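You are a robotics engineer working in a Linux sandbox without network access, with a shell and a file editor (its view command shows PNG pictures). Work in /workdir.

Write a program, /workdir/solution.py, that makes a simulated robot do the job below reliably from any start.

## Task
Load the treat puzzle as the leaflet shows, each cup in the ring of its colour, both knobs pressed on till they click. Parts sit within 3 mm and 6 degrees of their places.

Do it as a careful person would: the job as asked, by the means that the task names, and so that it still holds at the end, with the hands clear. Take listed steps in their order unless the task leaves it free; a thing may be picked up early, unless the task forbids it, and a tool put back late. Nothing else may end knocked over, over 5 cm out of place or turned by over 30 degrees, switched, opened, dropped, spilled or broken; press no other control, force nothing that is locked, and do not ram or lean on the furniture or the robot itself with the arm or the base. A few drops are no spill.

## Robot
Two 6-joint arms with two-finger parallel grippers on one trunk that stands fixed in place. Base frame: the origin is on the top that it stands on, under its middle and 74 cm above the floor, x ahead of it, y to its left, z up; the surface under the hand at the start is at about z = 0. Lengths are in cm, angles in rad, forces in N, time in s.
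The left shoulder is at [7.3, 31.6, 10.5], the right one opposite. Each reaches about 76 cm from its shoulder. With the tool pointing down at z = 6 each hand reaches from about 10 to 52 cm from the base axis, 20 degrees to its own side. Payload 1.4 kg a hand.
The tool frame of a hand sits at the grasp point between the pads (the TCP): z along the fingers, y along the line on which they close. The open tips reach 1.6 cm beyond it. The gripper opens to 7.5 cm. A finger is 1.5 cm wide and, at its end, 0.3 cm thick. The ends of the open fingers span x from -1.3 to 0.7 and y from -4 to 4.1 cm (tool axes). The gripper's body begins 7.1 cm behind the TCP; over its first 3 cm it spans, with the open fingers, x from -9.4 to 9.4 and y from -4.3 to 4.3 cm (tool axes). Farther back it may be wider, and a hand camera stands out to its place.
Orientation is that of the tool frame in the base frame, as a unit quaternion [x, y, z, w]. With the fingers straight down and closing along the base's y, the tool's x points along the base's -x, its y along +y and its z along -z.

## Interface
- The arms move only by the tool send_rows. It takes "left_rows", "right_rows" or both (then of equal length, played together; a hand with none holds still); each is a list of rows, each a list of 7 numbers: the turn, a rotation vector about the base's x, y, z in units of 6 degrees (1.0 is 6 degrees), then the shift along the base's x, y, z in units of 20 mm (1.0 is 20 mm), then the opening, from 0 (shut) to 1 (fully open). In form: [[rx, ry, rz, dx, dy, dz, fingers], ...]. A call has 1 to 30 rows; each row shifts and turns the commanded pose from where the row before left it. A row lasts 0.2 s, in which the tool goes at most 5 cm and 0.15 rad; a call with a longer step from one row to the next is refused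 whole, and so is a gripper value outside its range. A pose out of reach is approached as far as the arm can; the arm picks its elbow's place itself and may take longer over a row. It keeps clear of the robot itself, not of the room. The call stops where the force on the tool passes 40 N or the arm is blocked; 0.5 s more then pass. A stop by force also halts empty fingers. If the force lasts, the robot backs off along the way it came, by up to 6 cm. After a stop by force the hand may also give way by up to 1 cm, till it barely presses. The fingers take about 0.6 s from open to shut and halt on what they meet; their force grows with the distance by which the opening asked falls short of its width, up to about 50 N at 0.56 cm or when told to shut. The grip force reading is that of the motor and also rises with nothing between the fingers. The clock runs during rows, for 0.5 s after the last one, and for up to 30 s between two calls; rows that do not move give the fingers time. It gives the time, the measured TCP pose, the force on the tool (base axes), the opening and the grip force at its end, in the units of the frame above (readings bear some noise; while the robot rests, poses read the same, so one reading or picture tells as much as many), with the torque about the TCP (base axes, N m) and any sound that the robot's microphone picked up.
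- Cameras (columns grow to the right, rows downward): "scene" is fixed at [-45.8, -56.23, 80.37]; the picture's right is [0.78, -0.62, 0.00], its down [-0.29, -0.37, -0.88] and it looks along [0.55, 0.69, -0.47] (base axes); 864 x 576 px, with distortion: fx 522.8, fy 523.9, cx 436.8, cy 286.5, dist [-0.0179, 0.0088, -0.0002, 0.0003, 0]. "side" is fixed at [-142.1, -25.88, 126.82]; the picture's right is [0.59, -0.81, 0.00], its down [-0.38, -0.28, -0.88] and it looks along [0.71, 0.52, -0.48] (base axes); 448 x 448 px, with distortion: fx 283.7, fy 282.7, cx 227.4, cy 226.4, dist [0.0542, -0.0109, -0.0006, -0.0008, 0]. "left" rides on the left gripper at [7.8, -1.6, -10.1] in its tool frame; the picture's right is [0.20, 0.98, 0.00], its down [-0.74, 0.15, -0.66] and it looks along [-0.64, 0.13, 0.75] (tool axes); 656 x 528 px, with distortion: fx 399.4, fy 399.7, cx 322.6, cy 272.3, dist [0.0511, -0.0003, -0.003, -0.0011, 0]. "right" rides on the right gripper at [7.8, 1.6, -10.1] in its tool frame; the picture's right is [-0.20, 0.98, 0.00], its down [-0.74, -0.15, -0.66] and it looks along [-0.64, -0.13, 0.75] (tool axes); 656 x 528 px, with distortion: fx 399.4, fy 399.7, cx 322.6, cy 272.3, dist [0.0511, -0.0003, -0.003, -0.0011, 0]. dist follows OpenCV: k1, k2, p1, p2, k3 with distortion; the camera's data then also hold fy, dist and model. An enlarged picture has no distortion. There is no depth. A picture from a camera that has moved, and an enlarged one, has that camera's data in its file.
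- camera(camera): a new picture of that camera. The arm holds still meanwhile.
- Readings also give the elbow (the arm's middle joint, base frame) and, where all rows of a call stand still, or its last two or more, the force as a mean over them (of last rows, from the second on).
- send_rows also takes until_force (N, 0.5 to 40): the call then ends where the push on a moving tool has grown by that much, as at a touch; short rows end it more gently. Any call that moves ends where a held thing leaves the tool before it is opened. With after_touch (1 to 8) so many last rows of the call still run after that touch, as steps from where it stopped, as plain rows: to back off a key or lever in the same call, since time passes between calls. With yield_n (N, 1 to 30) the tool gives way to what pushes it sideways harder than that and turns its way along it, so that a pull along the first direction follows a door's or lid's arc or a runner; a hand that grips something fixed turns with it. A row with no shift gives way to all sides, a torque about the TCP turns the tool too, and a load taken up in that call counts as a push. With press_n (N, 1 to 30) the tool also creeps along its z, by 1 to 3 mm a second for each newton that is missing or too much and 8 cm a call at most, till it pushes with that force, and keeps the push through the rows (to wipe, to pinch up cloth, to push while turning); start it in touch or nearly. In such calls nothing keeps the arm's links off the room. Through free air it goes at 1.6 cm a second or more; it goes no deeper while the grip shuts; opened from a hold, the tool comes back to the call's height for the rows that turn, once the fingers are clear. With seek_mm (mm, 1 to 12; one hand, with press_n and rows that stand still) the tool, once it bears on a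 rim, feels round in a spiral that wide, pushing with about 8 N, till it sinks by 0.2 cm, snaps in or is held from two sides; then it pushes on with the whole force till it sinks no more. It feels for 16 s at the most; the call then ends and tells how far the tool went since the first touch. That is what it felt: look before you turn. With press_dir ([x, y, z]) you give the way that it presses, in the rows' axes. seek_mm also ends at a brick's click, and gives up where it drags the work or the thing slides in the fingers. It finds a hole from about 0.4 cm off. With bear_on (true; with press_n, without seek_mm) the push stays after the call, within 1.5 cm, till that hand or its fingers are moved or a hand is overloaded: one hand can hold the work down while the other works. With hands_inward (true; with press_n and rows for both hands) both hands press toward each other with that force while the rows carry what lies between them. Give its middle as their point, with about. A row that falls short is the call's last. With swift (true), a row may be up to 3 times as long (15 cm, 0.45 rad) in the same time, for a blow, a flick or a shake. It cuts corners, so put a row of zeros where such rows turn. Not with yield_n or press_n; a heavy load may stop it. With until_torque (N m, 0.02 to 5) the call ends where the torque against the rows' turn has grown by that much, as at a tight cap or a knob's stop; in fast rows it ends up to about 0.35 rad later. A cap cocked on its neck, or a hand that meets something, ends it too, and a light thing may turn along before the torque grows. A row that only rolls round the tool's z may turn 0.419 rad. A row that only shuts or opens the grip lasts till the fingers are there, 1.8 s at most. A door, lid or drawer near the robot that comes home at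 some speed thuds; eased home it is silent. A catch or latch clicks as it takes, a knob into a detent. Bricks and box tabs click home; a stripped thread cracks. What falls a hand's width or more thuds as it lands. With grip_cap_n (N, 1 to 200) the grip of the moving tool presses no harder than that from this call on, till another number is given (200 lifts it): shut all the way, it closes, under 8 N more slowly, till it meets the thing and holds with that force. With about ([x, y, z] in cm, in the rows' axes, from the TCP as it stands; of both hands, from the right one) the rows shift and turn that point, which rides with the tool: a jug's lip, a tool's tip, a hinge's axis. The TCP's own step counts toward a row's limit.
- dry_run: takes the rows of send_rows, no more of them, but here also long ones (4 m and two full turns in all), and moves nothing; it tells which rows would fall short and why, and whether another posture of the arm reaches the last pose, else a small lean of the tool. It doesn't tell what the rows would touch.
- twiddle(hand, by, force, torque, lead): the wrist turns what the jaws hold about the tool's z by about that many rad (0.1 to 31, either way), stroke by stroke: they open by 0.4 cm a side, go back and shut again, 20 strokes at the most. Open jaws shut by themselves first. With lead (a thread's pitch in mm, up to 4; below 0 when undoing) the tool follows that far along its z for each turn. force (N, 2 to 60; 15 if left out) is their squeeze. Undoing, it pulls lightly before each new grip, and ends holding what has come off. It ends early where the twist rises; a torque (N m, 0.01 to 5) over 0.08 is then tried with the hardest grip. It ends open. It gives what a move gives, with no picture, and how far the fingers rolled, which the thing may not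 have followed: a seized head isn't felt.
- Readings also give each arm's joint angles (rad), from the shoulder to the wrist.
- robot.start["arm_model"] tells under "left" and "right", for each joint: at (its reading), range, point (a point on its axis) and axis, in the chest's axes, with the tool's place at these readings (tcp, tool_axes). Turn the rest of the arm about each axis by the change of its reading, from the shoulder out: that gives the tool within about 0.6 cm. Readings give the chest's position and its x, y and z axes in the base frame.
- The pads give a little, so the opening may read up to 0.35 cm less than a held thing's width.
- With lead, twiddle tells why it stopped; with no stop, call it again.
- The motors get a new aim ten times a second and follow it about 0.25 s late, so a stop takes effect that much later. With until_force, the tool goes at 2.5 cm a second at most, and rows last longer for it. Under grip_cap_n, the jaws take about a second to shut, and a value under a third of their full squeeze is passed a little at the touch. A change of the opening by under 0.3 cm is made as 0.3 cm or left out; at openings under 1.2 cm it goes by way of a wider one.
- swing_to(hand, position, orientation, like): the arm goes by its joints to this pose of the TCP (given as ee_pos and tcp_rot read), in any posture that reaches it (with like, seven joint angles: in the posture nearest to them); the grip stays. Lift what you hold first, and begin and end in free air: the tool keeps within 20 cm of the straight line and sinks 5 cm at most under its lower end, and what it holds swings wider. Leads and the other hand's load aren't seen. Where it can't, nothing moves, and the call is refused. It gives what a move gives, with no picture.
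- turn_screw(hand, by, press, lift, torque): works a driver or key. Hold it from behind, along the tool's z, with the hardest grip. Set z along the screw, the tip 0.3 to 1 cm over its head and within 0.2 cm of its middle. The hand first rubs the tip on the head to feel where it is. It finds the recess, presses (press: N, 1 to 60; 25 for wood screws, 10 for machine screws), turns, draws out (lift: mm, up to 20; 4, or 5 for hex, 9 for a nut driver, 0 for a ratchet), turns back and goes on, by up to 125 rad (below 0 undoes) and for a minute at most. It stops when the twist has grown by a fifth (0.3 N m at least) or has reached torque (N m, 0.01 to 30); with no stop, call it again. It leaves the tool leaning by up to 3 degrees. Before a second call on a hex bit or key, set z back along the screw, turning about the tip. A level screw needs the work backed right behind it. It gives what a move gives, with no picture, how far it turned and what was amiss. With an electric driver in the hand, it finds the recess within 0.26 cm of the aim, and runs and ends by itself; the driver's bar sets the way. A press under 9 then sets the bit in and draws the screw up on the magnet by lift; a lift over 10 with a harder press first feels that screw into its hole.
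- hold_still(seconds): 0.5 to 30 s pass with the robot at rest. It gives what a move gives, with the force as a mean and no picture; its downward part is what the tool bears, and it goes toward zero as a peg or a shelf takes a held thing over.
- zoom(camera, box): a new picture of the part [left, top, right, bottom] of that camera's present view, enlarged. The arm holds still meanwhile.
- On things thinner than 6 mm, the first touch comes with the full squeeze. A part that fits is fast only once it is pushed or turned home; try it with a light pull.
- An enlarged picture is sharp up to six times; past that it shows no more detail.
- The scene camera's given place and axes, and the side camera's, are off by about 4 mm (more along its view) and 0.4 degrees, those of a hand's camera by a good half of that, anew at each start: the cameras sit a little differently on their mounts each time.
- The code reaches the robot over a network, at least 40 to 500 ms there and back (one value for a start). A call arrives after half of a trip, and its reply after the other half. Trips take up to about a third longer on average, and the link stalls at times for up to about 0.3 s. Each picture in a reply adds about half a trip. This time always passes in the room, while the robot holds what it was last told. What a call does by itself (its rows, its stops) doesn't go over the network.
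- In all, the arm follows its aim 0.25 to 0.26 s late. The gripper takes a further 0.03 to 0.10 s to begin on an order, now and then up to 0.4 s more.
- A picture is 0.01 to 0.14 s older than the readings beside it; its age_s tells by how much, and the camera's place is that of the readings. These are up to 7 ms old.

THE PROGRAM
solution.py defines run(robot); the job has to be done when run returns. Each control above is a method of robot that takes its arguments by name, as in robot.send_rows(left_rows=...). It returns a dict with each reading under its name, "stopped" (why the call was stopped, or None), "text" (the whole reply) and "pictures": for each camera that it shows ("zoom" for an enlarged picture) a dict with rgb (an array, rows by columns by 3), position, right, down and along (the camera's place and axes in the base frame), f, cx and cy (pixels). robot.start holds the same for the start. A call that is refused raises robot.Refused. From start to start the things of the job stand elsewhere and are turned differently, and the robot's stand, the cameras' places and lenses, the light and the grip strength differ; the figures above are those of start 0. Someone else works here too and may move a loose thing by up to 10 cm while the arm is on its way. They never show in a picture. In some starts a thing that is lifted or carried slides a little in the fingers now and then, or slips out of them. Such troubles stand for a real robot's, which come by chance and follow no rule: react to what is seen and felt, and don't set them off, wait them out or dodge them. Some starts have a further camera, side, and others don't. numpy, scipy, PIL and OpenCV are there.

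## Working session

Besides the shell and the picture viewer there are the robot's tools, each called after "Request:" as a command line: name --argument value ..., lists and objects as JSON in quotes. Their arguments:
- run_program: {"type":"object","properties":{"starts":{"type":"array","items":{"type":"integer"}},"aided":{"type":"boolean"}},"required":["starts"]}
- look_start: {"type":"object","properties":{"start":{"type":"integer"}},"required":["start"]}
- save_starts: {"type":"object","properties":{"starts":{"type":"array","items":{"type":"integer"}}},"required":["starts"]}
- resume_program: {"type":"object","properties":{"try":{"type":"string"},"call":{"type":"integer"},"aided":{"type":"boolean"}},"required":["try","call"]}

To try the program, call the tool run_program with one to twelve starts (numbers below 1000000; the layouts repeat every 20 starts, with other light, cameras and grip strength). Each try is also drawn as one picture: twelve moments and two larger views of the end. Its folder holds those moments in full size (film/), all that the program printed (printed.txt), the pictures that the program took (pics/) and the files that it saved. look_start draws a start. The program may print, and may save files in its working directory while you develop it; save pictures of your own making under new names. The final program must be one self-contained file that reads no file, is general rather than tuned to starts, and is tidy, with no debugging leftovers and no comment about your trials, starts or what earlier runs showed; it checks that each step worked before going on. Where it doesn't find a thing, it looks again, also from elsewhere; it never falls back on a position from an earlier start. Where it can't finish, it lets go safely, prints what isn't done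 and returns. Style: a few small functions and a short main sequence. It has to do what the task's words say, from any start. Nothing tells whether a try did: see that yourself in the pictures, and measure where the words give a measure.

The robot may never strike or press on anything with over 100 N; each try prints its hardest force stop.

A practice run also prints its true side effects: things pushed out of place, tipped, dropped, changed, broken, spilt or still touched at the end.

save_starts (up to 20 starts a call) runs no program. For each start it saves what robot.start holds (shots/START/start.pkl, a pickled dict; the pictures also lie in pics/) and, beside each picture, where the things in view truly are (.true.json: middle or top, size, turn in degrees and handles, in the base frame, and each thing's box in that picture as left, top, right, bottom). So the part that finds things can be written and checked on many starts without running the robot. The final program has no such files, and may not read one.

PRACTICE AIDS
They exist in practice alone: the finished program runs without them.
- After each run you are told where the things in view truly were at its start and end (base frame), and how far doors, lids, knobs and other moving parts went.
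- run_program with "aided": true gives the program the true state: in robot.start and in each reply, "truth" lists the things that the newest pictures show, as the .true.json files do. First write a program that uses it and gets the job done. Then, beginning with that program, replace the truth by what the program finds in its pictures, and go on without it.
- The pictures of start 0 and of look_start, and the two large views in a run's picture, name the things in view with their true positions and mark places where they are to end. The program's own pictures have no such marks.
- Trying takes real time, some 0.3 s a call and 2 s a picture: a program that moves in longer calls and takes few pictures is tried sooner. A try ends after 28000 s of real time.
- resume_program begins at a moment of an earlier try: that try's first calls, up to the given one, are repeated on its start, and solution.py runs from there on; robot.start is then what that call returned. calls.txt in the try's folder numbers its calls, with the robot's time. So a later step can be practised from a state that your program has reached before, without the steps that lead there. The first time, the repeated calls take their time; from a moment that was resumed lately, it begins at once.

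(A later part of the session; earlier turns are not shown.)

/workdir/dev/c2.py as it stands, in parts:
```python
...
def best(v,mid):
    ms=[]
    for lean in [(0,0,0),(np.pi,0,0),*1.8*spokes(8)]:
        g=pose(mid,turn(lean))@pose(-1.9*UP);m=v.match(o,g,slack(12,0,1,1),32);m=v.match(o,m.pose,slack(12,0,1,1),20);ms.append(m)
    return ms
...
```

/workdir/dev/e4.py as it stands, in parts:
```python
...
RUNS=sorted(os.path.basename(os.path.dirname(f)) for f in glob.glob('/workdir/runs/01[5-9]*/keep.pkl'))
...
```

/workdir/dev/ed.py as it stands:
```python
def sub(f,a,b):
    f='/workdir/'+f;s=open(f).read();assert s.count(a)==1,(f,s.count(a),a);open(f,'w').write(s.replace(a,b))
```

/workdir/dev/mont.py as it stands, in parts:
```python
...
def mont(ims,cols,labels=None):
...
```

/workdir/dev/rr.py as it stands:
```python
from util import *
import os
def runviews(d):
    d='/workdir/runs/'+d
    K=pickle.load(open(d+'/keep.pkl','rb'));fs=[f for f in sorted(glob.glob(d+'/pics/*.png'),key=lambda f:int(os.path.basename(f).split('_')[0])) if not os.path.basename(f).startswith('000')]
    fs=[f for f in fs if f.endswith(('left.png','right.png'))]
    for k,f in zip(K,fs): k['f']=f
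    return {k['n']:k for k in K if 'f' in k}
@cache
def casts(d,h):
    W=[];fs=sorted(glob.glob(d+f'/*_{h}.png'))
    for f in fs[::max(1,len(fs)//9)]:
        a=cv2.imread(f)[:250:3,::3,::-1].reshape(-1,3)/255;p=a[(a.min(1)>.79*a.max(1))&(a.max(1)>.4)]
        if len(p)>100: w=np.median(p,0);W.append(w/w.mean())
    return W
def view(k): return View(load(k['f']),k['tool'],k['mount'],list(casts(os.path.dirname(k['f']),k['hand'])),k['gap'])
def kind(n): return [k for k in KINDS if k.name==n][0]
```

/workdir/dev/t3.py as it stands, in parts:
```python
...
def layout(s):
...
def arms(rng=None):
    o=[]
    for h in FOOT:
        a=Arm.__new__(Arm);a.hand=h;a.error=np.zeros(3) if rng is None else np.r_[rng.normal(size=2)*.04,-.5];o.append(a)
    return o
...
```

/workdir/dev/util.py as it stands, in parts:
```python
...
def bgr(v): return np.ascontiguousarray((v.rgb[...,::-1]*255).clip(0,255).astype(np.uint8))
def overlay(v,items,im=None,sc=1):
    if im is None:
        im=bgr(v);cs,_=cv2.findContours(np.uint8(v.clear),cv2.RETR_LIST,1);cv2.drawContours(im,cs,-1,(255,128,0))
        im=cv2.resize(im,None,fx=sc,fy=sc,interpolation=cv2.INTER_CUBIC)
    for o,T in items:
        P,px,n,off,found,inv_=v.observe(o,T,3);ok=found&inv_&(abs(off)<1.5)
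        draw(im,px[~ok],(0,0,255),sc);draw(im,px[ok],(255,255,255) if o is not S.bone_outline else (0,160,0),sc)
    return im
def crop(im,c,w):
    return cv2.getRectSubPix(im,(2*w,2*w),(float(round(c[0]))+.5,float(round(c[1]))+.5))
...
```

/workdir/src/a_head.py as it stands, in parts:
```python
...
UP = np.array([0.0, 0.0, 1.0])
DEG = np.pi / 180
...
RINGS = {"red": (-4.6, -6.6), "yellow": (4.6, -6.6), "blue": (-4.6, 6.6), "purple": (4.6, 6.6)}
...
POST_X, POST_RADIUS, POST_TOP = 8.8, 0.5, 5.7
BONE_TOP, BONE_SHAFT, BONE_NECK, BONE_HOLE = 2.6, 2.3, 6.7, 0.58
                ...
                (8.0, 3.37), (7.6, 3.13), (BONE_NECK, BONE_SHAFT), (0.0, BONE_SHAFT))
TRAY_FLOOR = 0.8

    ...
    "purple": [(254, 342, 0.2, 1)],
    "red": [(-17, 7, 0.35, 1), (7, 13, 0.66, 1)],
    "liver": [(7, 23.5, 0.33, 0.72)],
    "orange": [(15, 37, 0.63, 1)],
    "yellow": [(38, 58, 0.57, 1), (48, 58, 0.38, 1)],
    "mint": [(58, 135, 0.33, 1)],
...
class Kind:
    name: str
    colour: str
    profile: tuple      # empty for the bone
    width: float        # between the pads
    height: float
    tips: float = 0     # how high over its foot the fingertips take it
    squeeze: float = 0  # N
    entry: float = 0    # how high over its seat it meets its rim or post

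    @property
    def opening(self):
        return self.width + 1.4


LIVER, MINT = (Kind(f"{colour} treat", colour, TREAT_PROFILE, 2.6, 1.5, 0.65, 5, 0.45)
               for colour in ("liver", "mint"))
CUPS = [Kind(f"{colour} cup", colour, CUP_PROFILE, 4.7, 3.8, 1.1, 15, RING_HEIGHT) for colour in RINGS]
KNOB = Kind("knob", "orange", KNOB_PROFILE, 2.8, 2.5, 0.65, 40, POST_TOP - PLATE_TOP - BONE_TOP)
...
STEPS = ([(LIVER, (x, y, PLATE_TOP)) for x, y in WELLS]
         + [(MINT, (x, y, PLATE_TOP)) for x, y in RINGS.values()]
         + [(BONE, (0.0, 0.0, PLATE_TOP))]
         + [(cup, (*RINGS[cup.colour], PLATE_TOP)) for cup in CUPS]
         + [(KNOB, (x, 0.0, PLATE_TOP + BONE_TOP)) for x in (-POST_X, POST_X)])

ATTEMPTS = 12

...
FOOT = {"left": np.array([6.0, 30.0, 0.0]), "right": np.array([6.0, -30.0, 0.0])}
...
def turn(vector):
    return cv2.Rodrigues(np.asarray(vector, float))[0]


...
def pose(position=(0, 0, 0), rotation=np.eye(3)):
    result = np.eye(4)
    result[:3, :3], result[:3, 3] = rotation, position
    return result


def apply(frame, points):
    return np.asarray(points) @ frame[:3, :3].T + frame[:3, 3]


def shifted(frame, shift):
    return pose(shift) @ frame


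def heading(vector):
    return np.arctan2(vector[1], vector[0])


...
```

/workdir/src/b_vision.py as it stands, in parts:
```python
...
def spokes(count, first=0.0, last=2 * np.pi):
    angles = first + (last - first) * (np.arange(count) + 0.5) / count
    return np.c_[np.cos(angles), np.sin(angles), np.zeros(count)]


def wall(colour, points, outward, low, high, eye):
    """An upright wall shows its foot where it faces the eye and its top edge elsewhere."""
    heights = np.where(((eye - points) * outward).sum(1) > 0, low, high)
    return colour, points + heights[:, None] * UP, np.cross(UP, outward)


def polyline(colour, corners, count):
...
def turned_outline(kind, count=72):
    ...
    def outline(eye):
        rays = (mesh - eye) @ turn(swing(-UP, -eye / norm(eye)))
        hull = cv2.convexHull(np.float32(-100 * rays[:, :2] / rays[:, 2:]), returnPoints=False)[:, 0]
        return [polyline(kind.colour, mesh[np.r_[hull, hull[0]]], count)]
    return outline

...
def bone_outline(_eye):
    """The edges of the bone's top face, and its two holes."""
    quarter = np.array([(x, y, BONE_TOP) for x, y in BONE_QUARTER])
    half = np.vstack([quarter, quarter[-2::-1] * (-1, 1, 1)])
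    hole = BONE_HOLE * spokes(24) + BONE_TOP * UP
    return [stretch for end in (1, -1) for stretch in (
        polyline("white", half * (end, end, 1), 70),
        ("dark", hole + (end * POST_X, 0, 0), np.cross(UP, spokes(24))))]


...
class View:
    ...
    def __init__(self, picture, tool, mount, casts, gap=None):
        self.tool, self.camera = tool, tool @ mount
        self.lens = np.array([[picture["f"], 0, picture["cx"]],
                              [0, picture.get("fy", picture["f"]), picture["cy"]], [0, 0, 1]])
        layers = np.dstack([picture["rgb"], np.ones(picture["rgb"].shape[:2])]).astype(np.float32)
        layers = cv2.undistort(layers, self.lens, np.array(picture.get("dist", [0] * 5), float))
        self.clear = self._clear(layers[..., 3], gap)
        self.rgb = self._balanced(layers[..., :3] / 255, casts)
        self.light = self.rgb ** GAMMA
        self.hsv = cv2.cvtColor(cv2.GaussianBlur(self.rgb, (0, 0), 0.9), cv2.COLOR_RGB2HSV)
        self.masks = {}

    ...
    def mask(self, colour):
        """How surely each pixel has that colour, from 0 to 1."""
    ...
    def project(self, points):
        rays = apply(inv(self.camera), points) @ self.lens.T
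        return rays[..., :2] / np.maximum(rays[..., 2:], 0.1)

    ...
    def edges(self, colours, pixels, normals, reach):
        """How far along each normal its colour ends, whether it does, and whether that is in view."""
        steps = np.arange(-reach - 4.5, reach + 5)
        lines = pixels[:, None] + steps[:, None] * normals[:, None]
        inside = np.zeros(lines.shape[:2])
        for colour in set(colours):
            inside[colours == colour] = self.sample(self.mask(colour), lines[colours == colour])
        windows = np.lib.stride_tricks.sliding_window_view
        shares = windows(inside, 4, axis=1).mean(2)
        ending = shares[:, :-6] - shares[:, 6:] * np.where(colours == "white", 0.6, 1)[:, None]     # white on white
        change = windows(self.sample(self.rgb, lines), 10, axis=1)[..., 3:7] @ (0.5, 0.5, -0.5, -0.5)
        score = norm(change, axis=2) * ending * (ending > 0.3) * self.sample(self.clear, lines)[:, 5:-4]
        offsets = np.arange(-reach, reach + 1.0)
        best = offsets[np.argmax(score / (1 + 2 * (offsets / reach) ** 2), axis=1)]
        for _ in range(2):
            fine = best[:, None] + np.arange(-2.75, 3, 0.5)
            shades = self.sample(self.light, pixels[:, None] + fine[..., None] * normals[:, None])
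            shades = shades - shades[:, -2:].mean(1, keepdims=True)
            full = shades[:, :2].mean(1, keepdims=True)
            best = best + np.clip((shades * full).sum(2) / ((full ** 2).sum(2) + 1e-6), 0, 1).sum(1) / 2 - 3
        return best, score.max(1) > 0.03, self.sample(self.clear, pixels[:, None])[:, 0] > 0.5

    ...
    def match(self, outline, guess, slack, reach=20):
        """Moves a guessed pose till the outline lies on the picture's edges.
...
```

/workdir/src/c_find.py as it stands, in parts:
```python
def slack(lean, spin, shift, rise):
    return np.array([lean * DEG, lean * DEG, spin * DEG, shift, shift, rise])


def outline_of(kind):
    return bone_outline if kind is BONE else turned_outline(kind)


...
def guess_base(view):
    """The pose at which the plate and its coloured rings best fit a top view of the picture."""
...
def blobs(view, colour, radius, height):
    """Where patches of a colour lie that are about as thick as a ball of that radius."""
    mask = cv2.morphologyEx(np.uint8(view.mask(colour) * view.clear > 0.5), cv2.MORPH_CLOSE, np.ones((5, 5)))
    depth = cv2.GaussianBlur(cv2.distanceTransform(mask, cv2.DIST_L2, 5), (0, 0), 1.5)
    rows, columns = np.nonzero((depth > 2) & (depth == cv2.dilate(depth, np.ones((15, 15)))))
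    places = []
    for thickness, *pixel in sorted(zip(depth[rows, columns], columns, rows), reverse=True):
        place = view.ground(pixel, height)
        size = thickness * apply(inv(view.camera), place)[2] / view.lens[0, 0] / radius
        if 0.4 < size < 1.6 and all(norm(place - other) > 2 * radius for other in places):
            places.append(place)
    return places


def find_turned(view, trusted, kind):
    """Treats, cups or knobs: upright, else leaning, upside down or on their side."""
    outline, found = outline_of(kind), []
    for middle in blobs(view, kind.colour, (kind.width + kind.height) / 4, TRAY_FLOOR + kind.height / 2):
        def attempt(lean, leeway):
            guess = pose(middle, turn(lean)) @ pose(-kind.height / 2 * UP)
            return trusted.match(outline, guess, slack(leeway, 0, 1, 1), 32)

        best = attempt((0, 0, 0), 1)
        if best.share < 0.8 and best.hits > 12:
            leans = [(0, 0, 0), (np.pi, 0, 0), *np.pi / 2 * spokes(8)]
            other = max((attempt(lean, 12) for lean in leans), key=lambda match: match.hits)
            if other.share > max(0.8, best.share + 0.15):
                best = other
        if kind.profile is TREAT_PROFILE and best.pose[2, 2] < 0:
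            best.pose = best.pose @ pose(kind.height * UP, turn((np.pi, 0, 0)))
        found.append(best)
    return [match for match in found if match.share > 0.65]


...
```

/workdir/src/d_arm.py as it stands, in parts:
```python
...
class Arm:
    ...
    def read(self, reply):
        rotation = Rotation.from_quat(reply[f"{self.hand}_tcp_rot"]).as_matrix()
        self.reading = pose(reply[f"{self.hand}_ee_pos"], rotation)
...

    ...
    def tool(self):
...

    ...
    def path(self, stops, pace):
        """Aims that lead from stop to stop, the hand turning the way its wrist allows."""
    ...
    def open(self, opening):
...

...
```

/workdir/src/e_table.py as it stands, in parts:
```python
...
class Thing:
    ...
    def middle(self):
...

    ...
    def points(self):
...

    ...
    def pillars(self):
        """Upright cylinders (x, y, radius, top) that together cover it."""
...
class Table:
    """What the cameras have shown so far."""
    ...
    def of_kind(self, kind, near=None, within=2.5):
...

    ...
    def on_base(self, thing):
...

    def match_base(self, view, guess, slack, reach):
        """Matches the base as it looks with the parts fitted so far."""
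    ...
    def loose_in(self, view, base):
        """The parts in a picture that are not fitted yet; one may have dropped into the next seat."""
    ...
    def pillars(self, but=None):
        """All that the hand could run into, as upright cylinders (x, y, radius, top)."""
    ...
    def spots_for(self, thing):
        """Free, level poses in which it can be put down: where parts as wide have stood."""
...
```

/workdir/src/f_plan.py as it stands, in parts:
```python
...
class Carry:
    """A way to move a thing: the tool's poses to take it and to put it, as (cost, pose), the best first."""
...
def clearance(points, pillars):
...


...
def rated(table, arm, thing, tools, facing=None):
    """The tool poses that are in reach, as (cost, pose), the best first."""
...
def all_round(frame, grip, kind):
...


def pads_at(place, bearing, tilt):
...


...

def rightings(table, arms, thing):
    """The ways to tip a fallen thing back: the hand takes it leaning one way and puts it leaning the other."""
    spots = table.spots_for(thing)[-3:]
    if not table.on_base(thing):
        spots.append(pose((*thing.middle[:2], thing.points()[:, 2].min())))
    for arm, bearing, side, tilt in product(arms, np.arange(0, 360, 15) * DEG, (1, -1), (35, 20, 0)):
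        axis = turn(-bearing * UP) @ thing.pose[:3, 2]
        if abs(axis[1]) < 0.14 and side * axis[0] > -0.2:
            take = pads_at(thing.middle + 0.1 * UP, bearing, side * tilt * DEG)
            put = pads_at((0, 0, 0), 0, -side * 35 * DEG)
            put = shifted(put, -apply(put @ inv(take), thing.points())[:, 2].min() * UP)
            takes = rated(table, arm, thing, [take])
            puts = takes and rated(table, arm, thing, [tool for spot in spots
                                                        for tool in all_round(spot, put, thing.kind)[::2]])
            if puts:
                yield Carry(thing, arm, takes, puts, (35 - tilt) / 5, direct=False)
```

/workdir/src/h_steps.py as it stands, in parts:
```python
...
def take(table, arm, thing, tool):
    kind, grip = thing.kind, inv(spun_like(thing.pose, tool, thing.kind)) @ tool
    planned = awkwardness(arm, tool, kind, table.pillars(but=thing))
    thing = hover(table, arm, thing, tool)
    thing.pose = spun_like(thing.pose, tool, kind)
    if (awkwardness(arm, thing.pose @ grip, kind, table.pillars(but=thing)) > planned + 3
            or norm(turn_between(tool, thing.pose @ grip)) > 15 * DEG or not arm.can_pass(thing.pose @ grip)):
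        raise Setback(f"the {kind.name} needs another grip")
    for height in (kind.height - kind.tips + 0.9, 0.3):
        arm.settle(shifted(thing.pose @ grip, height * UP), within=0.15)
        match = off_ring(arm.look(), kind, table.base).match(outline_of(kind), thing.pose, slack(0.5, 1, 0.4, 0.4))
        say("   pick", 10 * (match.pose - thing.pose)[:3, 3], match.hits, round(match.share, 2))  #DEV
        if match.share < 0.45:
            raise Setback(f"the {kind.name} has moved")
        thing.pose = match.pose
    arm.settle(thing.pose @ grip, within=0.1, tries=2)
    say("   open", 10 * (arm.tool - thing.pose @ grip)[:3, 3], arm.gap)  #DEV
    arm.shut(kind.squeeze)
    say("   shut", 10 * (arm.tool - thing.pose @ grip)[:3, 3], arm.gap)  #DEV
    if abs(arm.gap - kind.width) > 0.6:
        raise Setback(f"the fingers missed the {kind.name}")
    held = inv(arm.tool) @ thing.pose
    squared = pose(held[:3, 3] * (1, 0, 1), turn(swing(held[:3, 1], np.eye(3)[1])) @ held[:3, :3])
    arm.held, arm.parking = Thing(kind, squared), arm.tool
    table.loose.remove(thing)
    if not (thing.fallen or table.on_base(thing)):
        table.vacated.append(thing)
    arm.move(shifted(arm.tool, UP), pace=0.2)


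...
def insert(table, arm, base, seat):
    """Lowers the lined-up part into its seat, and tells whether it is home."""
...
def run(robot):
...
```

View /tmp/a.png

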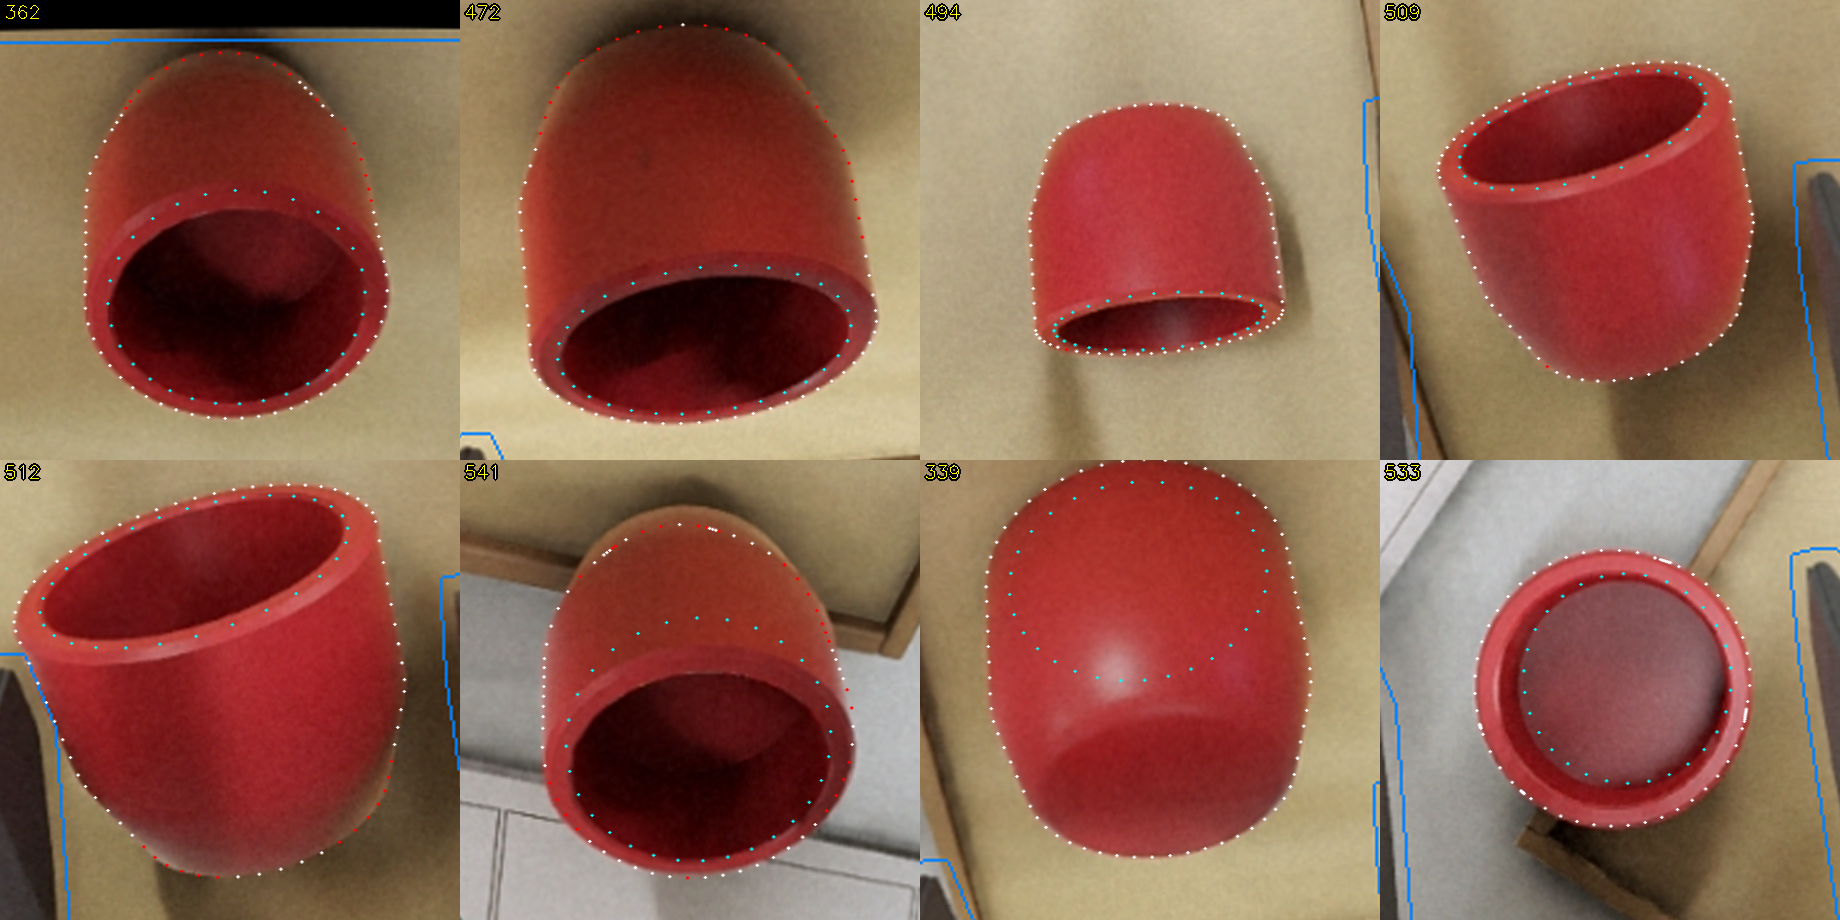

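```bash
cd /workdir; python3 - <<'E'
import sys; sys.path.insert(0,'dev')
from ed import sub
sub('src/a_head.py','TRAY_FLOOR = 0.8','TRAY_FLOOR, CUP_MOUTH = 0.8, 1.92')
sub('src/b_vision.py','''        return [polyline(kind.colour, mesh[np.r_[hull, hull[0]]], count)]
''','''        mouth = kind in CUPS and eye[2] < -0.2 * norm(eye)
        return [polyline(kind.colour, mesh[np.r_[hull, hull[0]]], count)] + [circle("any", 0, CUP_MOUTH, 40)] * int(mouth)
''')
sub('src/b_vision.py','''def wall(colour,''','''def circle(colour, centre, radius, count):
    return colour, centre + radius * spokes(count), np.cross(UP, spokes(count))


def wall(colour,''')
sub('src/b_vision.py','''    hole = BONE_HOLE * spokes(24) + BONE_TOP * UP
    return [stretch for end in (1, -1) for stretch in (
        polyline("white", half * (end, end, 1), 70),
        ("dark", hole + (end * POST_X, 0, 0), np.cross(UP, spokes(24))))]
''','''    return [stretch for end in (1, -1) for stretch in (
        polyline("white", half * (end, end, 1), 70), circle("dark", (end * POST_X, 0, BONE_TOP), BONE_HOLE, 24))]
''')
sub('src/b_vision.py','self.masks = {}','self.masks = {"any": np.ones_like(self.clear)}')
sub('src/b_vision.py','''        ending = shares[:, :-6] - shares[:, 6:] * np.where(colours == "white", 0.6, 1)[:, None]     # white on white
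''','''        beyond = np.where(np.isin(colours, ("white", "any")), 0.6, 1)       # these may end in a change of shade
        ending = shares[:, :-6] - beyond[:, None] * shares[:, 6:]
''')
sub('src/c_find.py','''    depth = cv2.GaussianBlur(cv2.distanceTransform''','''    cv2.fillPoly(mask, cv2.findContours(mask, cv2.RETR_EXTERNAL, cv2.CHAIN_APPROX_SIMPLE)[0], 1)    # glare
    depth = cv2.GaussianBlur(cv2.distanceTransform''')
sub('src/c_find.py','''        if best.share < 0.8 and best.hits > 12:
            leans = [(0, 0, 0), (np.pi, 0, 0), *np.pi / 2 * spokes(8)]
            other = max((attempt(lean, 12) for lean in leans), key=lambda match: match.hits)
            if other.share > max(0.8, best.share + 0.15):
''','''        if best.hits > 12 and (best.share < 0.85 or kind in CUPS):
            leans = [(0, 0, 0), (np.pi, 0, 0), *100 * DEG * spokes(8)]
            other = max((attempt(lean, 12) for lean in leans), key=lambda match: match.hits)
            if other.share > 0.75 and other.hits > best.hits + 10:
''')
E
cd dev; cat > e9.py <<'E'
from e4 import *
import time
def ev(run):
    out=[];K=runviews(run);marks=[int(l.split()[0][1:]) for l in open(f'/workdir/runs/{run}/log.txt') if 'RESULT' in l or ('press' in l and 'True' in l)]
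    seenl={int(l.split()[0][1:]):l for l in open(f'/workdir/runs/{run}/log.txt') if ' seen ' in l and 'SETB' not in l}
    B=None
    for n,k in K.items():
        if k['held'] or n not in seenl: continue
        v=view(k);tb=Table();tb.done=min(13,sum(m<n for m in marks))
        if np.sum(v.mask('teal')*v.clear)>3000:
            m=max([tb.match_base(v,g,slack(2,3,1,1),45) for g in [guess_base(v)]+[B]*(B is not None)],key=lambda m:m.hits)
            if m.hits>60 and m.share>.6: B=m.pose
        if B is None: continue
        tb.base=B;t0=time.time();s=tb.loose_in(v,B);dt=time.time()-t0
        old=len(re.findall(r'\[',seenl[n]))
        if any(t.pose[2,2]<.97 for t in s) or len(s)!=old: out.append(f"{run[4:]} {n} {dt:.1f}s old {old} new {len(s)} "+" ".join(f"{t.kind.name[:4]}{t.pose[:3, 3].round(1)}L{t.pose[2, 2]:.2f}" for t in s if t.pose[2,2]<.97 or t.kind.name[:4] not in seenl[n]))
    return out
if __name__=='__main__':
  with mp.Pool(2) as p: print('\n'.join(sum(p.map(ev,sys.argv[1:] or RUNS),[])))
E
time python3 e9.py
```

```text
start13 311 0.4s old 2 new 1 
start17 326 0.8s old 2 new 3 yell[ 24.3 -13.4   3.7]L-0.04
start17 390 0.6s old 2 new 3 yell[ 21.1 -13.    2.7]L-0.08
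start3 324 0.4s old 2 new 1 
start7 22 0.4s old 3 new 4 blue[32.5 22.8  0.8]L1.00
start7 58 0.3s old 3 new 3 mint[35.4 49.3  2.2]L0.30
start7 244 0.4s old 2 new 2 mint[34.9 36.3  2.4]L0.00
start7 248 0.3s old 2 new 2 mint[34.1 36.   1.7]L0.06
start7 332 0.2s old 2 new 1 
start19 6 0.9s old 2 new 1 
start19 299 0.3s old 2 new 1 
start4 397 0.4s old 1 new 2 purp[ 22.3 -14.4   0.4]L1.00
start6 296 0.6s old 2 new 1 
start9 358 0.6s old 3 new 3 red [ 28.3 -20.5   4.2]L-1.00
start9 366 1.4s old 1 new 2 red [ 28.4 -20.6   4.4]L-1.00
start9 369 0.6s old 3 new 3 red [ 28.4 -20.5   4.2]L-1.00
start9 373 0.6s old 2 new 3 red [ 27.9 -20.9   0.4]L1.00
start9 377 0.6s old 2 new 3 red [ 27.9 -21.    0.5]L1.00
start9 387 0.4s old 2 new 2 red [ 27.7 -21.5   4.5]L-1.00
start9 392 0.6s old 0 new 1 red [ 27.8 -20.6   0.1]L1.00
start9 396 0.6s old 0 new 1 red [ 27.8 -20.6   0.1]L1.00
start9 406 0.5s old 2 new 2 red [ 27.8 -21.7   4.2]L-1.00
start9 411 0.6s old 0 new 1 red [ 27.8 -20.7   0.1]L1.00
start9 415 0.6s old 0 new 1 red [ 27.8 -20.6   0.1]L1.00
start9 425 0.4s old 2 new 2 red [ 27.8 -21.6   4.6]L-1.00
start9 430 0.4s old 0 new 1 red [ 27.8 -20.6   0. ]L1.00
start9 434 0.5s old 0 new 1 red [ 27.8 -20.6   0. ]L1.00
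start9 437 0.5s old 1 new 2 red [ 29.2 -21.1   3.8]L-0.96
start9 444 0.4s old 2 new 2 red [ 27.8 -21.5   4.5]L-1.00
start9 449 0.7s old 2 new 2 red [ 28.3 -20.5   4.4]L-1.00
start9 453 0.7s old 3 new 3 red [ 28.2 -20.5   4.1]L-0.98
start9 458 0.7s old 2 new 3 red [ 28.1 -21.    0.6]L1.00
start9 462 0.7s old 2 new 3 red [ 28.1 -21.    0.6]L1.00
start9 465 0.6s old 3 new 3 red [ 28.4 -20.4   4.2]L-1.00
start9 469 1.9s old 2 new 2 red [ 28.5 -20.6   4.4]L-1.00
start9 494 0.7s old 2 new 3 red [ 38.3 -19.1   3.3]L-0.33
start9 497 0.5s old 2 new 2 red [ 38.6 -18.8   3.2]L-0.34
start9 506 0.5s old 2 new 2 red [ 38.3 -18.9   3.4]L-0.32
start9 529 1.0s old 1 new 1 red [43.6 -8.8  4.9]L-1.00
start9 533 0.3s old 1 new 1 red [43.2 -8.7  5. ]L-0.99
start9 537 0.3s old 1 new 1 red [43.3 -8.9  5. ]L-0.99
start9 541 1.1s old 0 new 1 red [43.4 -9.   4.9]L-1.00
real	1m53.257s
user	2m44.006s
sys	0m1.099s
```

```bash
cd /workdir/dev; cat > c3.py <<'E'
from rr import *
import sys
ims=[];L=[]
def show(r,n,kd):
    v=view(runviews(r)[n]);ms=find_turned(v,v,kd);print(r,n,[(m.hits,round(float(m.share),2),m.pose[:3,3].round(1).tolist(),round(float(m.pose[2,2]),2)) for m in ms])
    m=min(ms,key=lambda m:m.pose[2,2]);c=v.project(apply(m.pose,[(0,0,kd.height/2)]))[0];im=overlay(v,[(outline_of(kd),m.pose)],sc=2.5);ims.append(crop(im,c*2.5,160))
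    ims.append(crop(cv2.resize(np.uint8(v.mask(kd.colour)*255),None,fx=2.5,fy=2.5),c*2.5,160));L.extend([n,''])
if __name__=='__main__':
    for a in(('016_start9',373,CUPS[0]),('016_start9',392,CUPS[0]),('015_start17',326,CUPS[1]),('015_start17',390,CUPS[1]),('015_start7',58,MINT)): show(*a)
    ims.append(cv2.resize(bgr(view(runviews('015_start7')[22])),(320,260)));L.append(22)
    cv2.imwrite('/tmp/a.png',mont(ims,6,L))
E
python3 c3.py
```

```text
016_start9 373 [(51, 0.71, [27.9, -20.9, 0.4], 1.0)]
016_start9 392 [(56, 0.78, [27.8, -20.6, 0.1], 1.0)]
015_start17 326 [(37, 0.79, [24.3, -13.4, 3.7], -0.04)]
015_start17 390 [(47, 0.76, [21.1, -13.0, 2.7], -0.08)]
015_start7 58 [(69, 0.96, [36.4, 44.5, 1.0], 1.0), (55, 0.96, [35.4, 49.3, 2.2], 0.3)]
```

View /tmp/a.png

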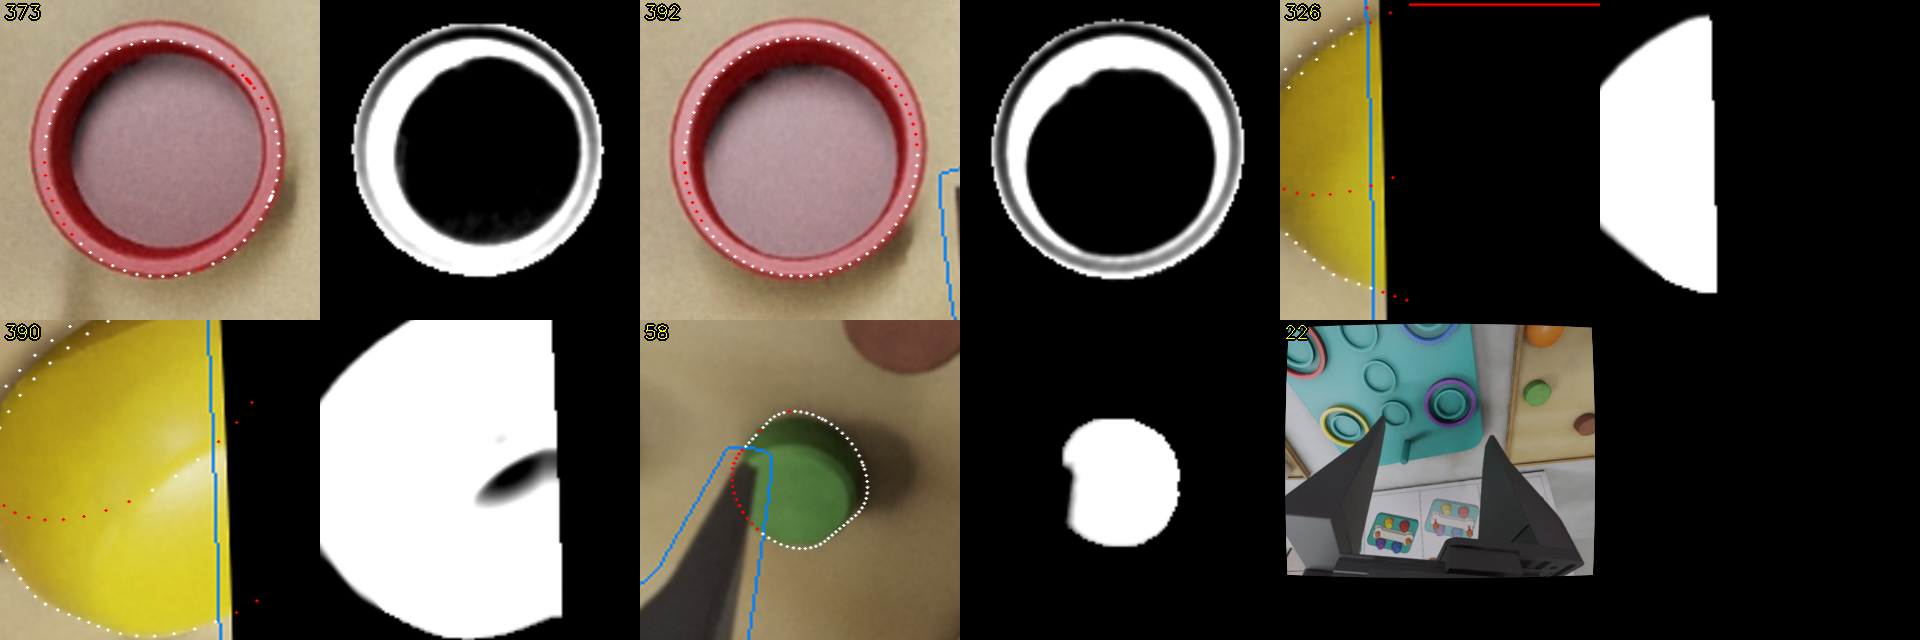

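```bash
cd /workdir; python3 - <<'E'
import sys; sys.path.insert(0,'dev')
from ed import sub
sub('src/a_head.py','"red": [(-17, 7, 0.35, 1),','"red": [(-17, 2, 0.2, 1), (2, 7, 0.35, 1),')
sub('src/a_head.py','(48, 58, 0.38, 1)','(48, 58, 0.32, 1)')
sub('src/a_head.py','ATTEMPTS = 12','ATTEMPTS = 20       # for one step')
sub('src/c_find.py','''    cv2.fillPoly(mask, cv2.findContours(mask, cv2.RETR_EXTERNAL, cv2.CHAIN_APPROX_SIMPLE)[0], 1)    # glare
''','''    cv2.fillPoly(mask, cv2.findContours(mask, cv2.RETR_EXTERNAL, cv2.CHAIN_APPROX_SIMPLE)[0], 1)
    if colour in RINGS:     # a hole is glare, unless the plate shows in it
        mask *= view.mask("teal") < 0.5
''')
sub('src/c_find.py','other.hits > best.hits + 10','other.hits > max(best.hits + 10, 58)')
s=open('src/f_plan.py').read();i=s.index('def rightings')
s=s[:i]+'''def tipped_puts(table, arm, thing, take, tilt):
    """The rated poses to put a fallen thing down with the hand at another tilt: on its foot, or on its side."""
    put = pads_at((0, 0, 0), 0, tilt)
    tipped = Thing(thing.kind, put @ inv(take) @ thing.pose)
    put, lean = shifted(put, -tipped.points()[:, 2].min() * UP), tipped.lean / DEG
    if not (lean < 35 or 85 < lean < 112):
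        return []
    tools = [tool for spot in table.spots_for(thing) for tool in all_round(spot, put, thing.kind)[::2]]
    if tipped.fallen:       # the wrist can lean over its top end only if that does not point away from the arm
        tools = [tool for tool in tools
                 if (tool @ inv(take) @ thing.pose)[:2, 2] @ (tool[:3, 3] - FOOT[arm.hand])[:2] < (5 if tilt else -15)]
    extra = 6 if tipped.fallen else (lean / 18) ** 2
    return [(cost + extra, tool) for cost, tool in rated(table, arm, thing, tools)]


def rightings(table, arms, thing):
    """The ways to tip a fallen thing back: the hand takes it leaning one way and puts it leaning the other."""
    tilts = np.array([0, -0.5, 0.5, -0.8, 0.8, -1, 1]) * (45 if thing.kind in CUPS else 37) * DEG
    spins = np.arange(0, 360, 20) * DEG if thing.lean > 170 * DEG else [0]
    for arm, side, tilt in product(arms, (0, np.pi), tilts):
        bearing = heading(thing.pose[:, 2]) + side
        takes = rated(table, arm, thing, [pads_at(thing.middle + 0.1 * UP, bearing + spin, tilt) for spin in spins])
        for other in tilts[tilts * tilt <= 0]:
            if takes and (puts := tipped_puts(table, arm, thing, takes[0][1], other)):
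                yield Carry(thing, arm, takes, puts, tilt ** 2 + other ** 2, direct=False)


'''
open('src/f_plan.py','w').write(s)
sub('src/e_table.py','''    @property
    def fallen(self):
        return self.pose[2, 2] < np.cos(35 * DEG)
''','''    @property
    def lean(self):
        return np.arctan2(norm(self.pose[:2, 2]), self.pose[2, 2])

    @property
    def fallen(self):
        return self.lean > 35 * DEG
''')
sub('src/h_steps.py','if not (thing.fallen or table.on_base(thing)):','if thing.lean < 4 * DEG and not table.on_base(thing):')
E
cd dev; python3 e9.py 016_start9 015_start7 015_start17 | grep -v "L-1.00"; cat > t5.py <<'E'
from t3 import *
rng=np.random.default_rng(0)
for trial in range(40):
    s=trial%20;tb=layout(s);A=arms(rng);k=[LIVER,CUPS[0],CUPS[3],KNOB][trial%4 if trial<20 else (trial+1)%4];tb.done=[a for a,_ in STEPS].index(k)
    for kk,_ in STEPS[:tb.done+1]:
        if tb.of_kind(kk): t=tb.of_kind(kk)[0];tb.loose.remove(t);tb.vacated.append(t)
    seat=STEPS[tb.done][1];lean=rng.choice([90,107,180]) if k in CUPS else 90
    for _ in range(100):
        p=t.middle+rng.uniform(0,1)*(apply(tb.base,seat)-t.middle)+rng.normal(size=3)*3
        th=Thing(k,pose(p,turn(lean*DEG*spokes(100)[rng.integers(100)]))@pose(-k.height/2*UP));th.pose=shifted(th.pose,((1.8 if tb.on_base(th) else .4)-th.points()[:,2].min())*UP)
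        if clearance(th.points(),tb.pillars())>-.01: break
    o=f'{s} {k.name} {th.middle[:2].round()} {"base" if tb.on_base(th) else ""} {lean}: '
    for step in range(5):
        tb.loose.append(th);t0=time.time();c=min(rightings(tb,A,th),key=lambda c:c.cost,default=None);tb.loose.remove(th)
        if not c: o+='NONE';break
        th=Thing(k,c.puts[0][1]@inv(c.takes[0][1])@th.pose);o+=f'{show(c)}/{np.arcsin(c.puts[0][1][2,0])/DEG:.0f} ->{th.lean/DEG:.0f} ({time.time()-t0:.0f}s) '
        if not th.fallen: break
    print(o,flush=True)
E
python3 t5.py
```

```text
start9 373 0.8s old 2 new 3 red [ 28.  -20.6   4.3]L-0.98
start9 377 0.7s old 2 new 3 red [ 27.9 -20.8   1.7]L1.00
start9 392 0.7s old 0 new 1 red [ 27.9 -20.5   4. ]L-0.99
start9 396 0.6s old 0 new 1 red [ 27.8 -20.6   1.2]L1.00
start9 411 0.6s old 0 new 1 red [ 27.8 -20.6   1.1]L1.00
start9 415 0.6s old 0 new 1 red [ 27.8 -20.6   1.1]L1.00
start9 430 0.4s old 0 new 1 red [ 27.8 -20.6   1.1]L1.00
start9 434 0.4s old 0 new 1 red [ 27.8 -20.6   1.1]L1.00
start9 453 0.6s old 3 new 3 red [ 28.2 -20.5   4.1]L-0.98
start9 458 0.7s old 2 new 3 red [ 28.2 -20.8   1.6]L1.00
start9 462 0.7s old 2 new 3 red [ 28.2 -20.8   1.6]L1.00
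start9 494 0.7s old 2 new 3 red [ 38.3 -19.1   3.3]L-0.33
start9 497 0.5s old 2 new 2 red [ 38.6 -18.8   3.2]L-0.34
start9 506 0.5s old 2 new 2 red [ 38.3 -18.9   3.4]L-0.32
start9 533 0.3s old 1 new 1 red [43.2 -8.7  5. ]L-0.99
start9 537 0.3s old 1 new 1 red [43.3 -8.9  5. ]L-0.99
start7 244 0.4s old 2 new 2 mint[34.9 36.3  2.4]L0.00
start7 248 0.2s old 2 new 2 mint[34.1 36.   1.7]L0.06
start7 332 0.2s old 2 new 1 
0 liver treat [33. 17.] base 90: l11.2t-37R/37 ->16 (0s) 
1 red cup [19. -4.]  90: l2.8t-36R/45 ->9 (0s) 
2 purple cup [ 23. -12.]  107: l3.4t36R/-45 ->26 (0s) 
3 knob [35. 36.]  90: l6.3R/18 ->108 (0s) l5.2t37R/-37 ->35 (0s) 
4 liver treat [43. 43.]  90: l2.3t-37R/37 ->16 (0s) 
5 red cup [24. -7.]  180: r7.0t-36R/36 ->108 (1s) r6.3R/-0 ->108 (0s) r2.5t-45R/45 ->18 (0s) 
6 purple cup [24. 10.]  107: l6.1R/-0 ->107 (0s) l2.3t-45R/45 ->17 (0s) 
7 knob [20. 43.]  90: l2.0t-37R/37 ->16 (0s) 
8 liver treat [30. 13.] base 90: l11.9R/-18 ->108 (0s) l6.3t-18R/-0 ->90 (0s) l2.4t-37R/37 ->16 (0s) 
9 red cup [ 7. -5.]  180: r7.2t-36R/36 ->108 (1s) r3.1t45R/-45 ->18 (0s) 
10 purple cup [22. -6.]  90: r1.5t-45R/45 ->0 (0s) 
11 knob [25. 40.]  90: l1.9t-37R/37 ->16 (1s) 
12 liver treat [29. 12.] base 90: l3.0t30R/-37 ->23 (0s) 
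13 red cup [ 29. -10.]  180: r7.1t-36R/36 ->108 (1s) r6.8R/-0 ->108 (0s) r3.5t-36R/45 ->27 (0s) 
14 purple cup [15. 10.]  90: l1.4t-36R/45 ->9 (0s) 
15 knob [ 9. 16.] base 90: r14.2t-18R/37 ->34 (0s) 
16 liver treat [34. 11.]  90: l21.1R/18 ->108 (0s) l5.0t-37R/37 ->35 (0s) 
17 red cup [23.  1.]  107: r2.9t45R/-45 ->17 (0s) 
18 purple cup [ 29. -18.]  107: l3.5t-36R/45 ->26 (0s) 
19 knob [19. 51.]  90: l3.5t30R/-37 ->23 (1s) 
0 red cup [18.  5.]  180: r7.1t-36R/36 ->108 (1s) l2.5t45R/-45 ->18 (0s) 
1 purple cup [29. -8.]  90: l1.5t-36R/45 ->9 (1s) 
2 knob [21. 30.]  90: l4.5t18R/-37 ->35 (1s) 
3 liver treat [41. 30.]  90: l3.5t-37R/37 ->16 (0s) 
4 red cup [24. -3.]  107: r6.1t-36R/45 ->26 (0s) 
5 purple cup [13.  0.]  107: r2.4t45R/-45 ->17 (0s) 
6 knob [25. 56.]  90: l1.9t37R/-37 ->16 (1s) 
7 liver treat [23. 17.] base 90: l4.4t37R/-37 ->16 (0s) 
8 red cup [ 33. -27.]  180: r7.3t-36R/36 ->108 (0s) r4.3t45R/-45 ->18 (0s) 
9 purple cup [ 22. -11.]  180: r7.0t-36R/36 ->108 (1s) l5.1t-45R/45 ->18 (0s) 
10 knob [23. 22.]  90: l6.3R/18 ->108 (0s) l6.2R/-0 ->108 (0s) l4.7t-37R/37 ->35 (0s) 
11 liver treat [47. 22.]  90: l8.2t-18R/-0 ->108 (0s) l5.2t37R/-37 ->35 (0s) 
12 red cup [ 33. -18.]  107: r8.4R/-0 ->107 (0s) r2.4t45R/-45 ->17 (0s) 
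13 purple cup [ 20. -18.]  107: l2.4t-45R/45 ->17 (0s) 
14 knob [20. 50.]  90: l4.5t18R/-37 ->35 (1s) 
15 liver treat [14. 27.]  90: l23.3t37R/-37 ->16 (0s) 
16 red cup [ 26. -19.]  107: r3.9t-36R/45 ->26 (0s) 
17 purple cup [28. -6.]  90: r1.5t-45R/45 ->0 (1s) 
18 knob [36. 18.]  90: l29.0R/18 ->108 (0s) l6.2R/-0 ->108 (0s) l4.7t-37R/37 ->35 (0s) 
19 liver treat [34. 29.]  90: l2.6t30R/-37 ->23 (0s) 
```

```bash
cd /workdir/dev; cat > c2.py <<'E'
from rr import *
K=runviews('016_start9');kd=CUPS[0];o=turned_outline(kd);ims=[]
def best(v,mid):
    ms=[]
    for lean in [(0,0,0),(np.pi,0,0),*1.8*spokes(8)]:
        g=pose(mid,turn(lean))@pose(-1.9*UP);m=v.match(o,g,slack(12,0,1,1),32);ms.append(m)
    return ms
ns=(377,411,458,392,533)
for n in ns:
    v=view(K[n]);mid=blobs(v,'red',2.1,2.7)[0];ms=best(v,mid);m=ms[1];print(n,[(m.hits,round(float(m.pose[2,2]),1)) for m in ms])
    for r in(20,12,8): 
        for sl in(12,1): print('   ',r,sl,v.match(o,pose(mid,turn((np.pi,0,0)))@pose(-1.9*UP),slack(sl,0,1,1),r).hits,end='')
    print()
    c=v.project(apply(m.pose,[(0,0,1.9)]))[0];im=overlay(v,[(o,m.pose)],sc=3);ims.append(crop(im,c*3,190))
cv2.imwrite('/tmp/a.png',mont(ims,5,ns))
E
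python3 c2.py
```

```text
377 [(70, 1.0), (80, -1.0), (56, -0.3), (56, -0.4), (49, -0.4), (39, -0.3), (49, -0.3), (52, -0.2), (47, -0.3), (41, -0.4)]
    20 12 83    20 1 87    12 12 87    12 1 86    8 12 90    8 1 89
411 [(71, 1.0), (65, -1.0), (52, -0.4), (57, -0.4), (52, -0.4), (43, -0.3), (50, -0.2), (49, -0.2), (47, -0.3), (51, -0.4)]
    20 12 76    20 1 82    12 12 83    12 1 80    8 12 85    8 1 81
458 [(62, 1.0), (74, -1.0), (63, -0.3), (47, -0.4), (58, -0.4), (51, -0.3), (51, -0.3), (44, -0.3), (47, -0.2), (46, -0.3)]
    20 12 67    20 1 78    12 12 78    12 1 79    8 12 88    8 1 74
392 [(54, 1.0), (88, -1.0), (62, -0.4), (65, -0.4), (50, -0.4), (49, -0.3), (55, -0.2), (51, -0.2), (50, -0.3), (56, -0.3)]
    20 12 79    20 1 85    12 12 89    12 1 79    8 12 86    8 1 88
533 [(72, 1.0), (95, -1.0), (38, -0.4), (39, -0.4), (44, -0.3), (48, -0.5), (37, -0.3), (29, -0.4), (24, -0.4), (34, -0.4)]
    20 12 95    20 1 90    12 12 95    12 1 90    8 12 96    8 1 90
```

View /tmp/a.png

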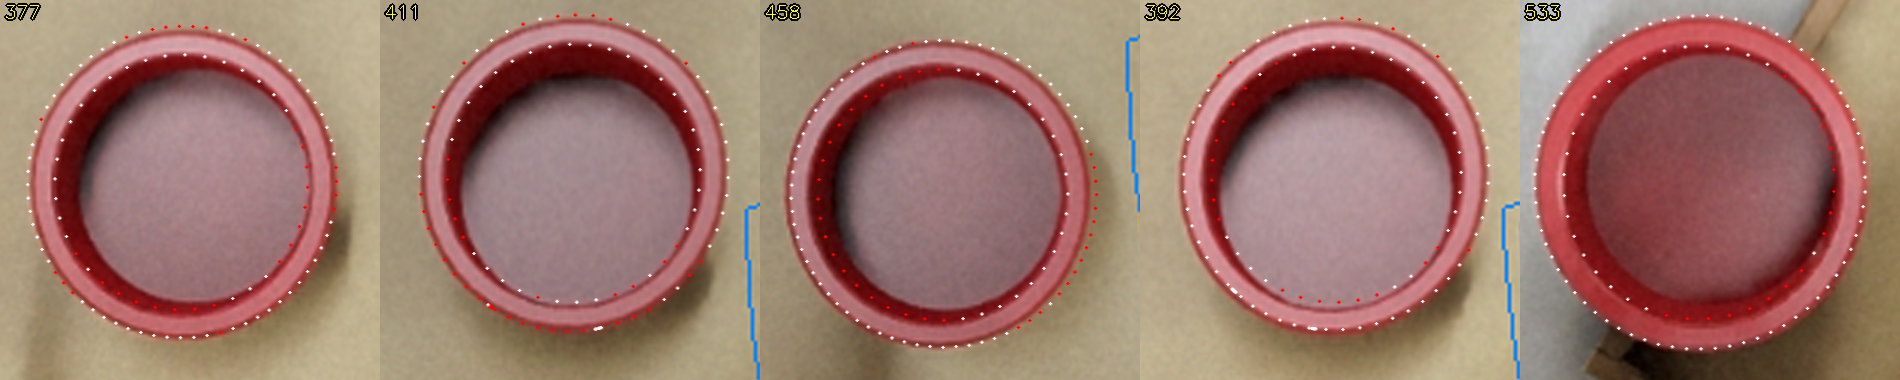

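```bash
cd /workdir; python3 - <<'E'
import sys; sys.path.insert(0,'dev')
from ed import sub
sub('src/a_head.py','0.8, 1.92','0.8, 1.97')
sub('src/b_vision.py','''        mouth = kind in CUPS and eye[2] < -0.2 * norm(eye)
        return [polyline(kind.colour, mesh[np.r_[hull, hull[0]]], count)] + [circle("any", 0, CUP_MOUTH, 40)] * int(mouth)
''','''        mouth = [circle("dark", 0, CUP_MOUTH, 40)] if kind in CUPS and eye[2] < -0.2 * norm(eye) else []
        return [polyline(kind.colour, mesh[np.r_[hull, hull[0]]], count), *mouth]
''')
sub('src/b_vision.py','self.masks = {"any": np.ones_like(self.clear)}','self.masks = {}')
sub('src/b_vision.py','''np.where(np.isin(colours, ("white", "any")), 0.6, 1)       # these may end in a change of shade''','''np.where(colours == "white", 0.6, 1)       # the table is nearly white, too''')
sub('src/c_find.py','''            leans = [(0, 0, 0), (np.pi, 0, 0), *100 * DEG * spokes(8)]
            other = max((attempt(lean, 12) for lean in leans), key=lambda match: match.hits)
            if other.share > 0.75 and''','''            others = [attempt(lean, 12) for lean in ((0, 0, 0), *100 * DEG * spokes(8))]
            other = max(attempt((np.pi, 0, 0), 3), *others, key=lambda match: match.hits)
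            if other.share > 0.7 and''')
sub('src/f_plan.py','extra = 6 if tipped.fallen else','extra = 6 + abs(lean - min(thing.lean / DEG, 100)) / 15 if tipped.fallen else')
E
cd dev; python3 c2.py | grep -v "^ "; python3 e9.py 016_start9 015_start7 015_start17 | awk '{printf "%s:%s ", $2,$NF}'
```

```text
377 [(70, 1.0), (66, -1.0), (40, -0.3), (37, -0.4), (38, -0.4), (38, -0.3), (30, -0.3), (41, -0.3), (39, -0.3), (41, -0.4)]
411 [(71, 1.0), (74, -1.0), (32, -0.4), (36, -0.4), (28, -0.5), (32, -0.3), (39, -0.4), (43, -0.3), (34, -0.3), (28, -0.4)]
458 [(62, 1.0), (71, -1.0), (41, -0.3), (36, -0.4), (32, -0.6), (36, -0.3), (44, -0.3), (36, -0.2), (34, -0.2), (39, -0.4)]
392 [(54, 1.0), (73, -1.0), (38, -0.4), (35, -0.4), (33, -0.4), (35, -0.4), (40, -0.3), (33, -0.4), (32, -0.3), (34, -0.3)]
533 [(72, 1.0), (72, -1.0), (31, -0.4), (39, -0.5), (34, -0.4), (35, -0.4), (31, -0.3), (25, -0.4), (30, -0.4), (33, -0.6)]
369:2 373:1.6]L1.00 377:1.7]L1.00 387:1 392:1.1]L1.00 396:1.2]L1.00 411:1.1]L1.00 415:1.1]L1.00 425:1 430:1.1]L1.00 434:1.1]L1.00 444:1 458:1.6]L1.00 462:1.6]L1.00 465:2 469:1 497:1 506:1 529:0 244:2.4]L0.00 248:1.7]L0.06 332:1 
```

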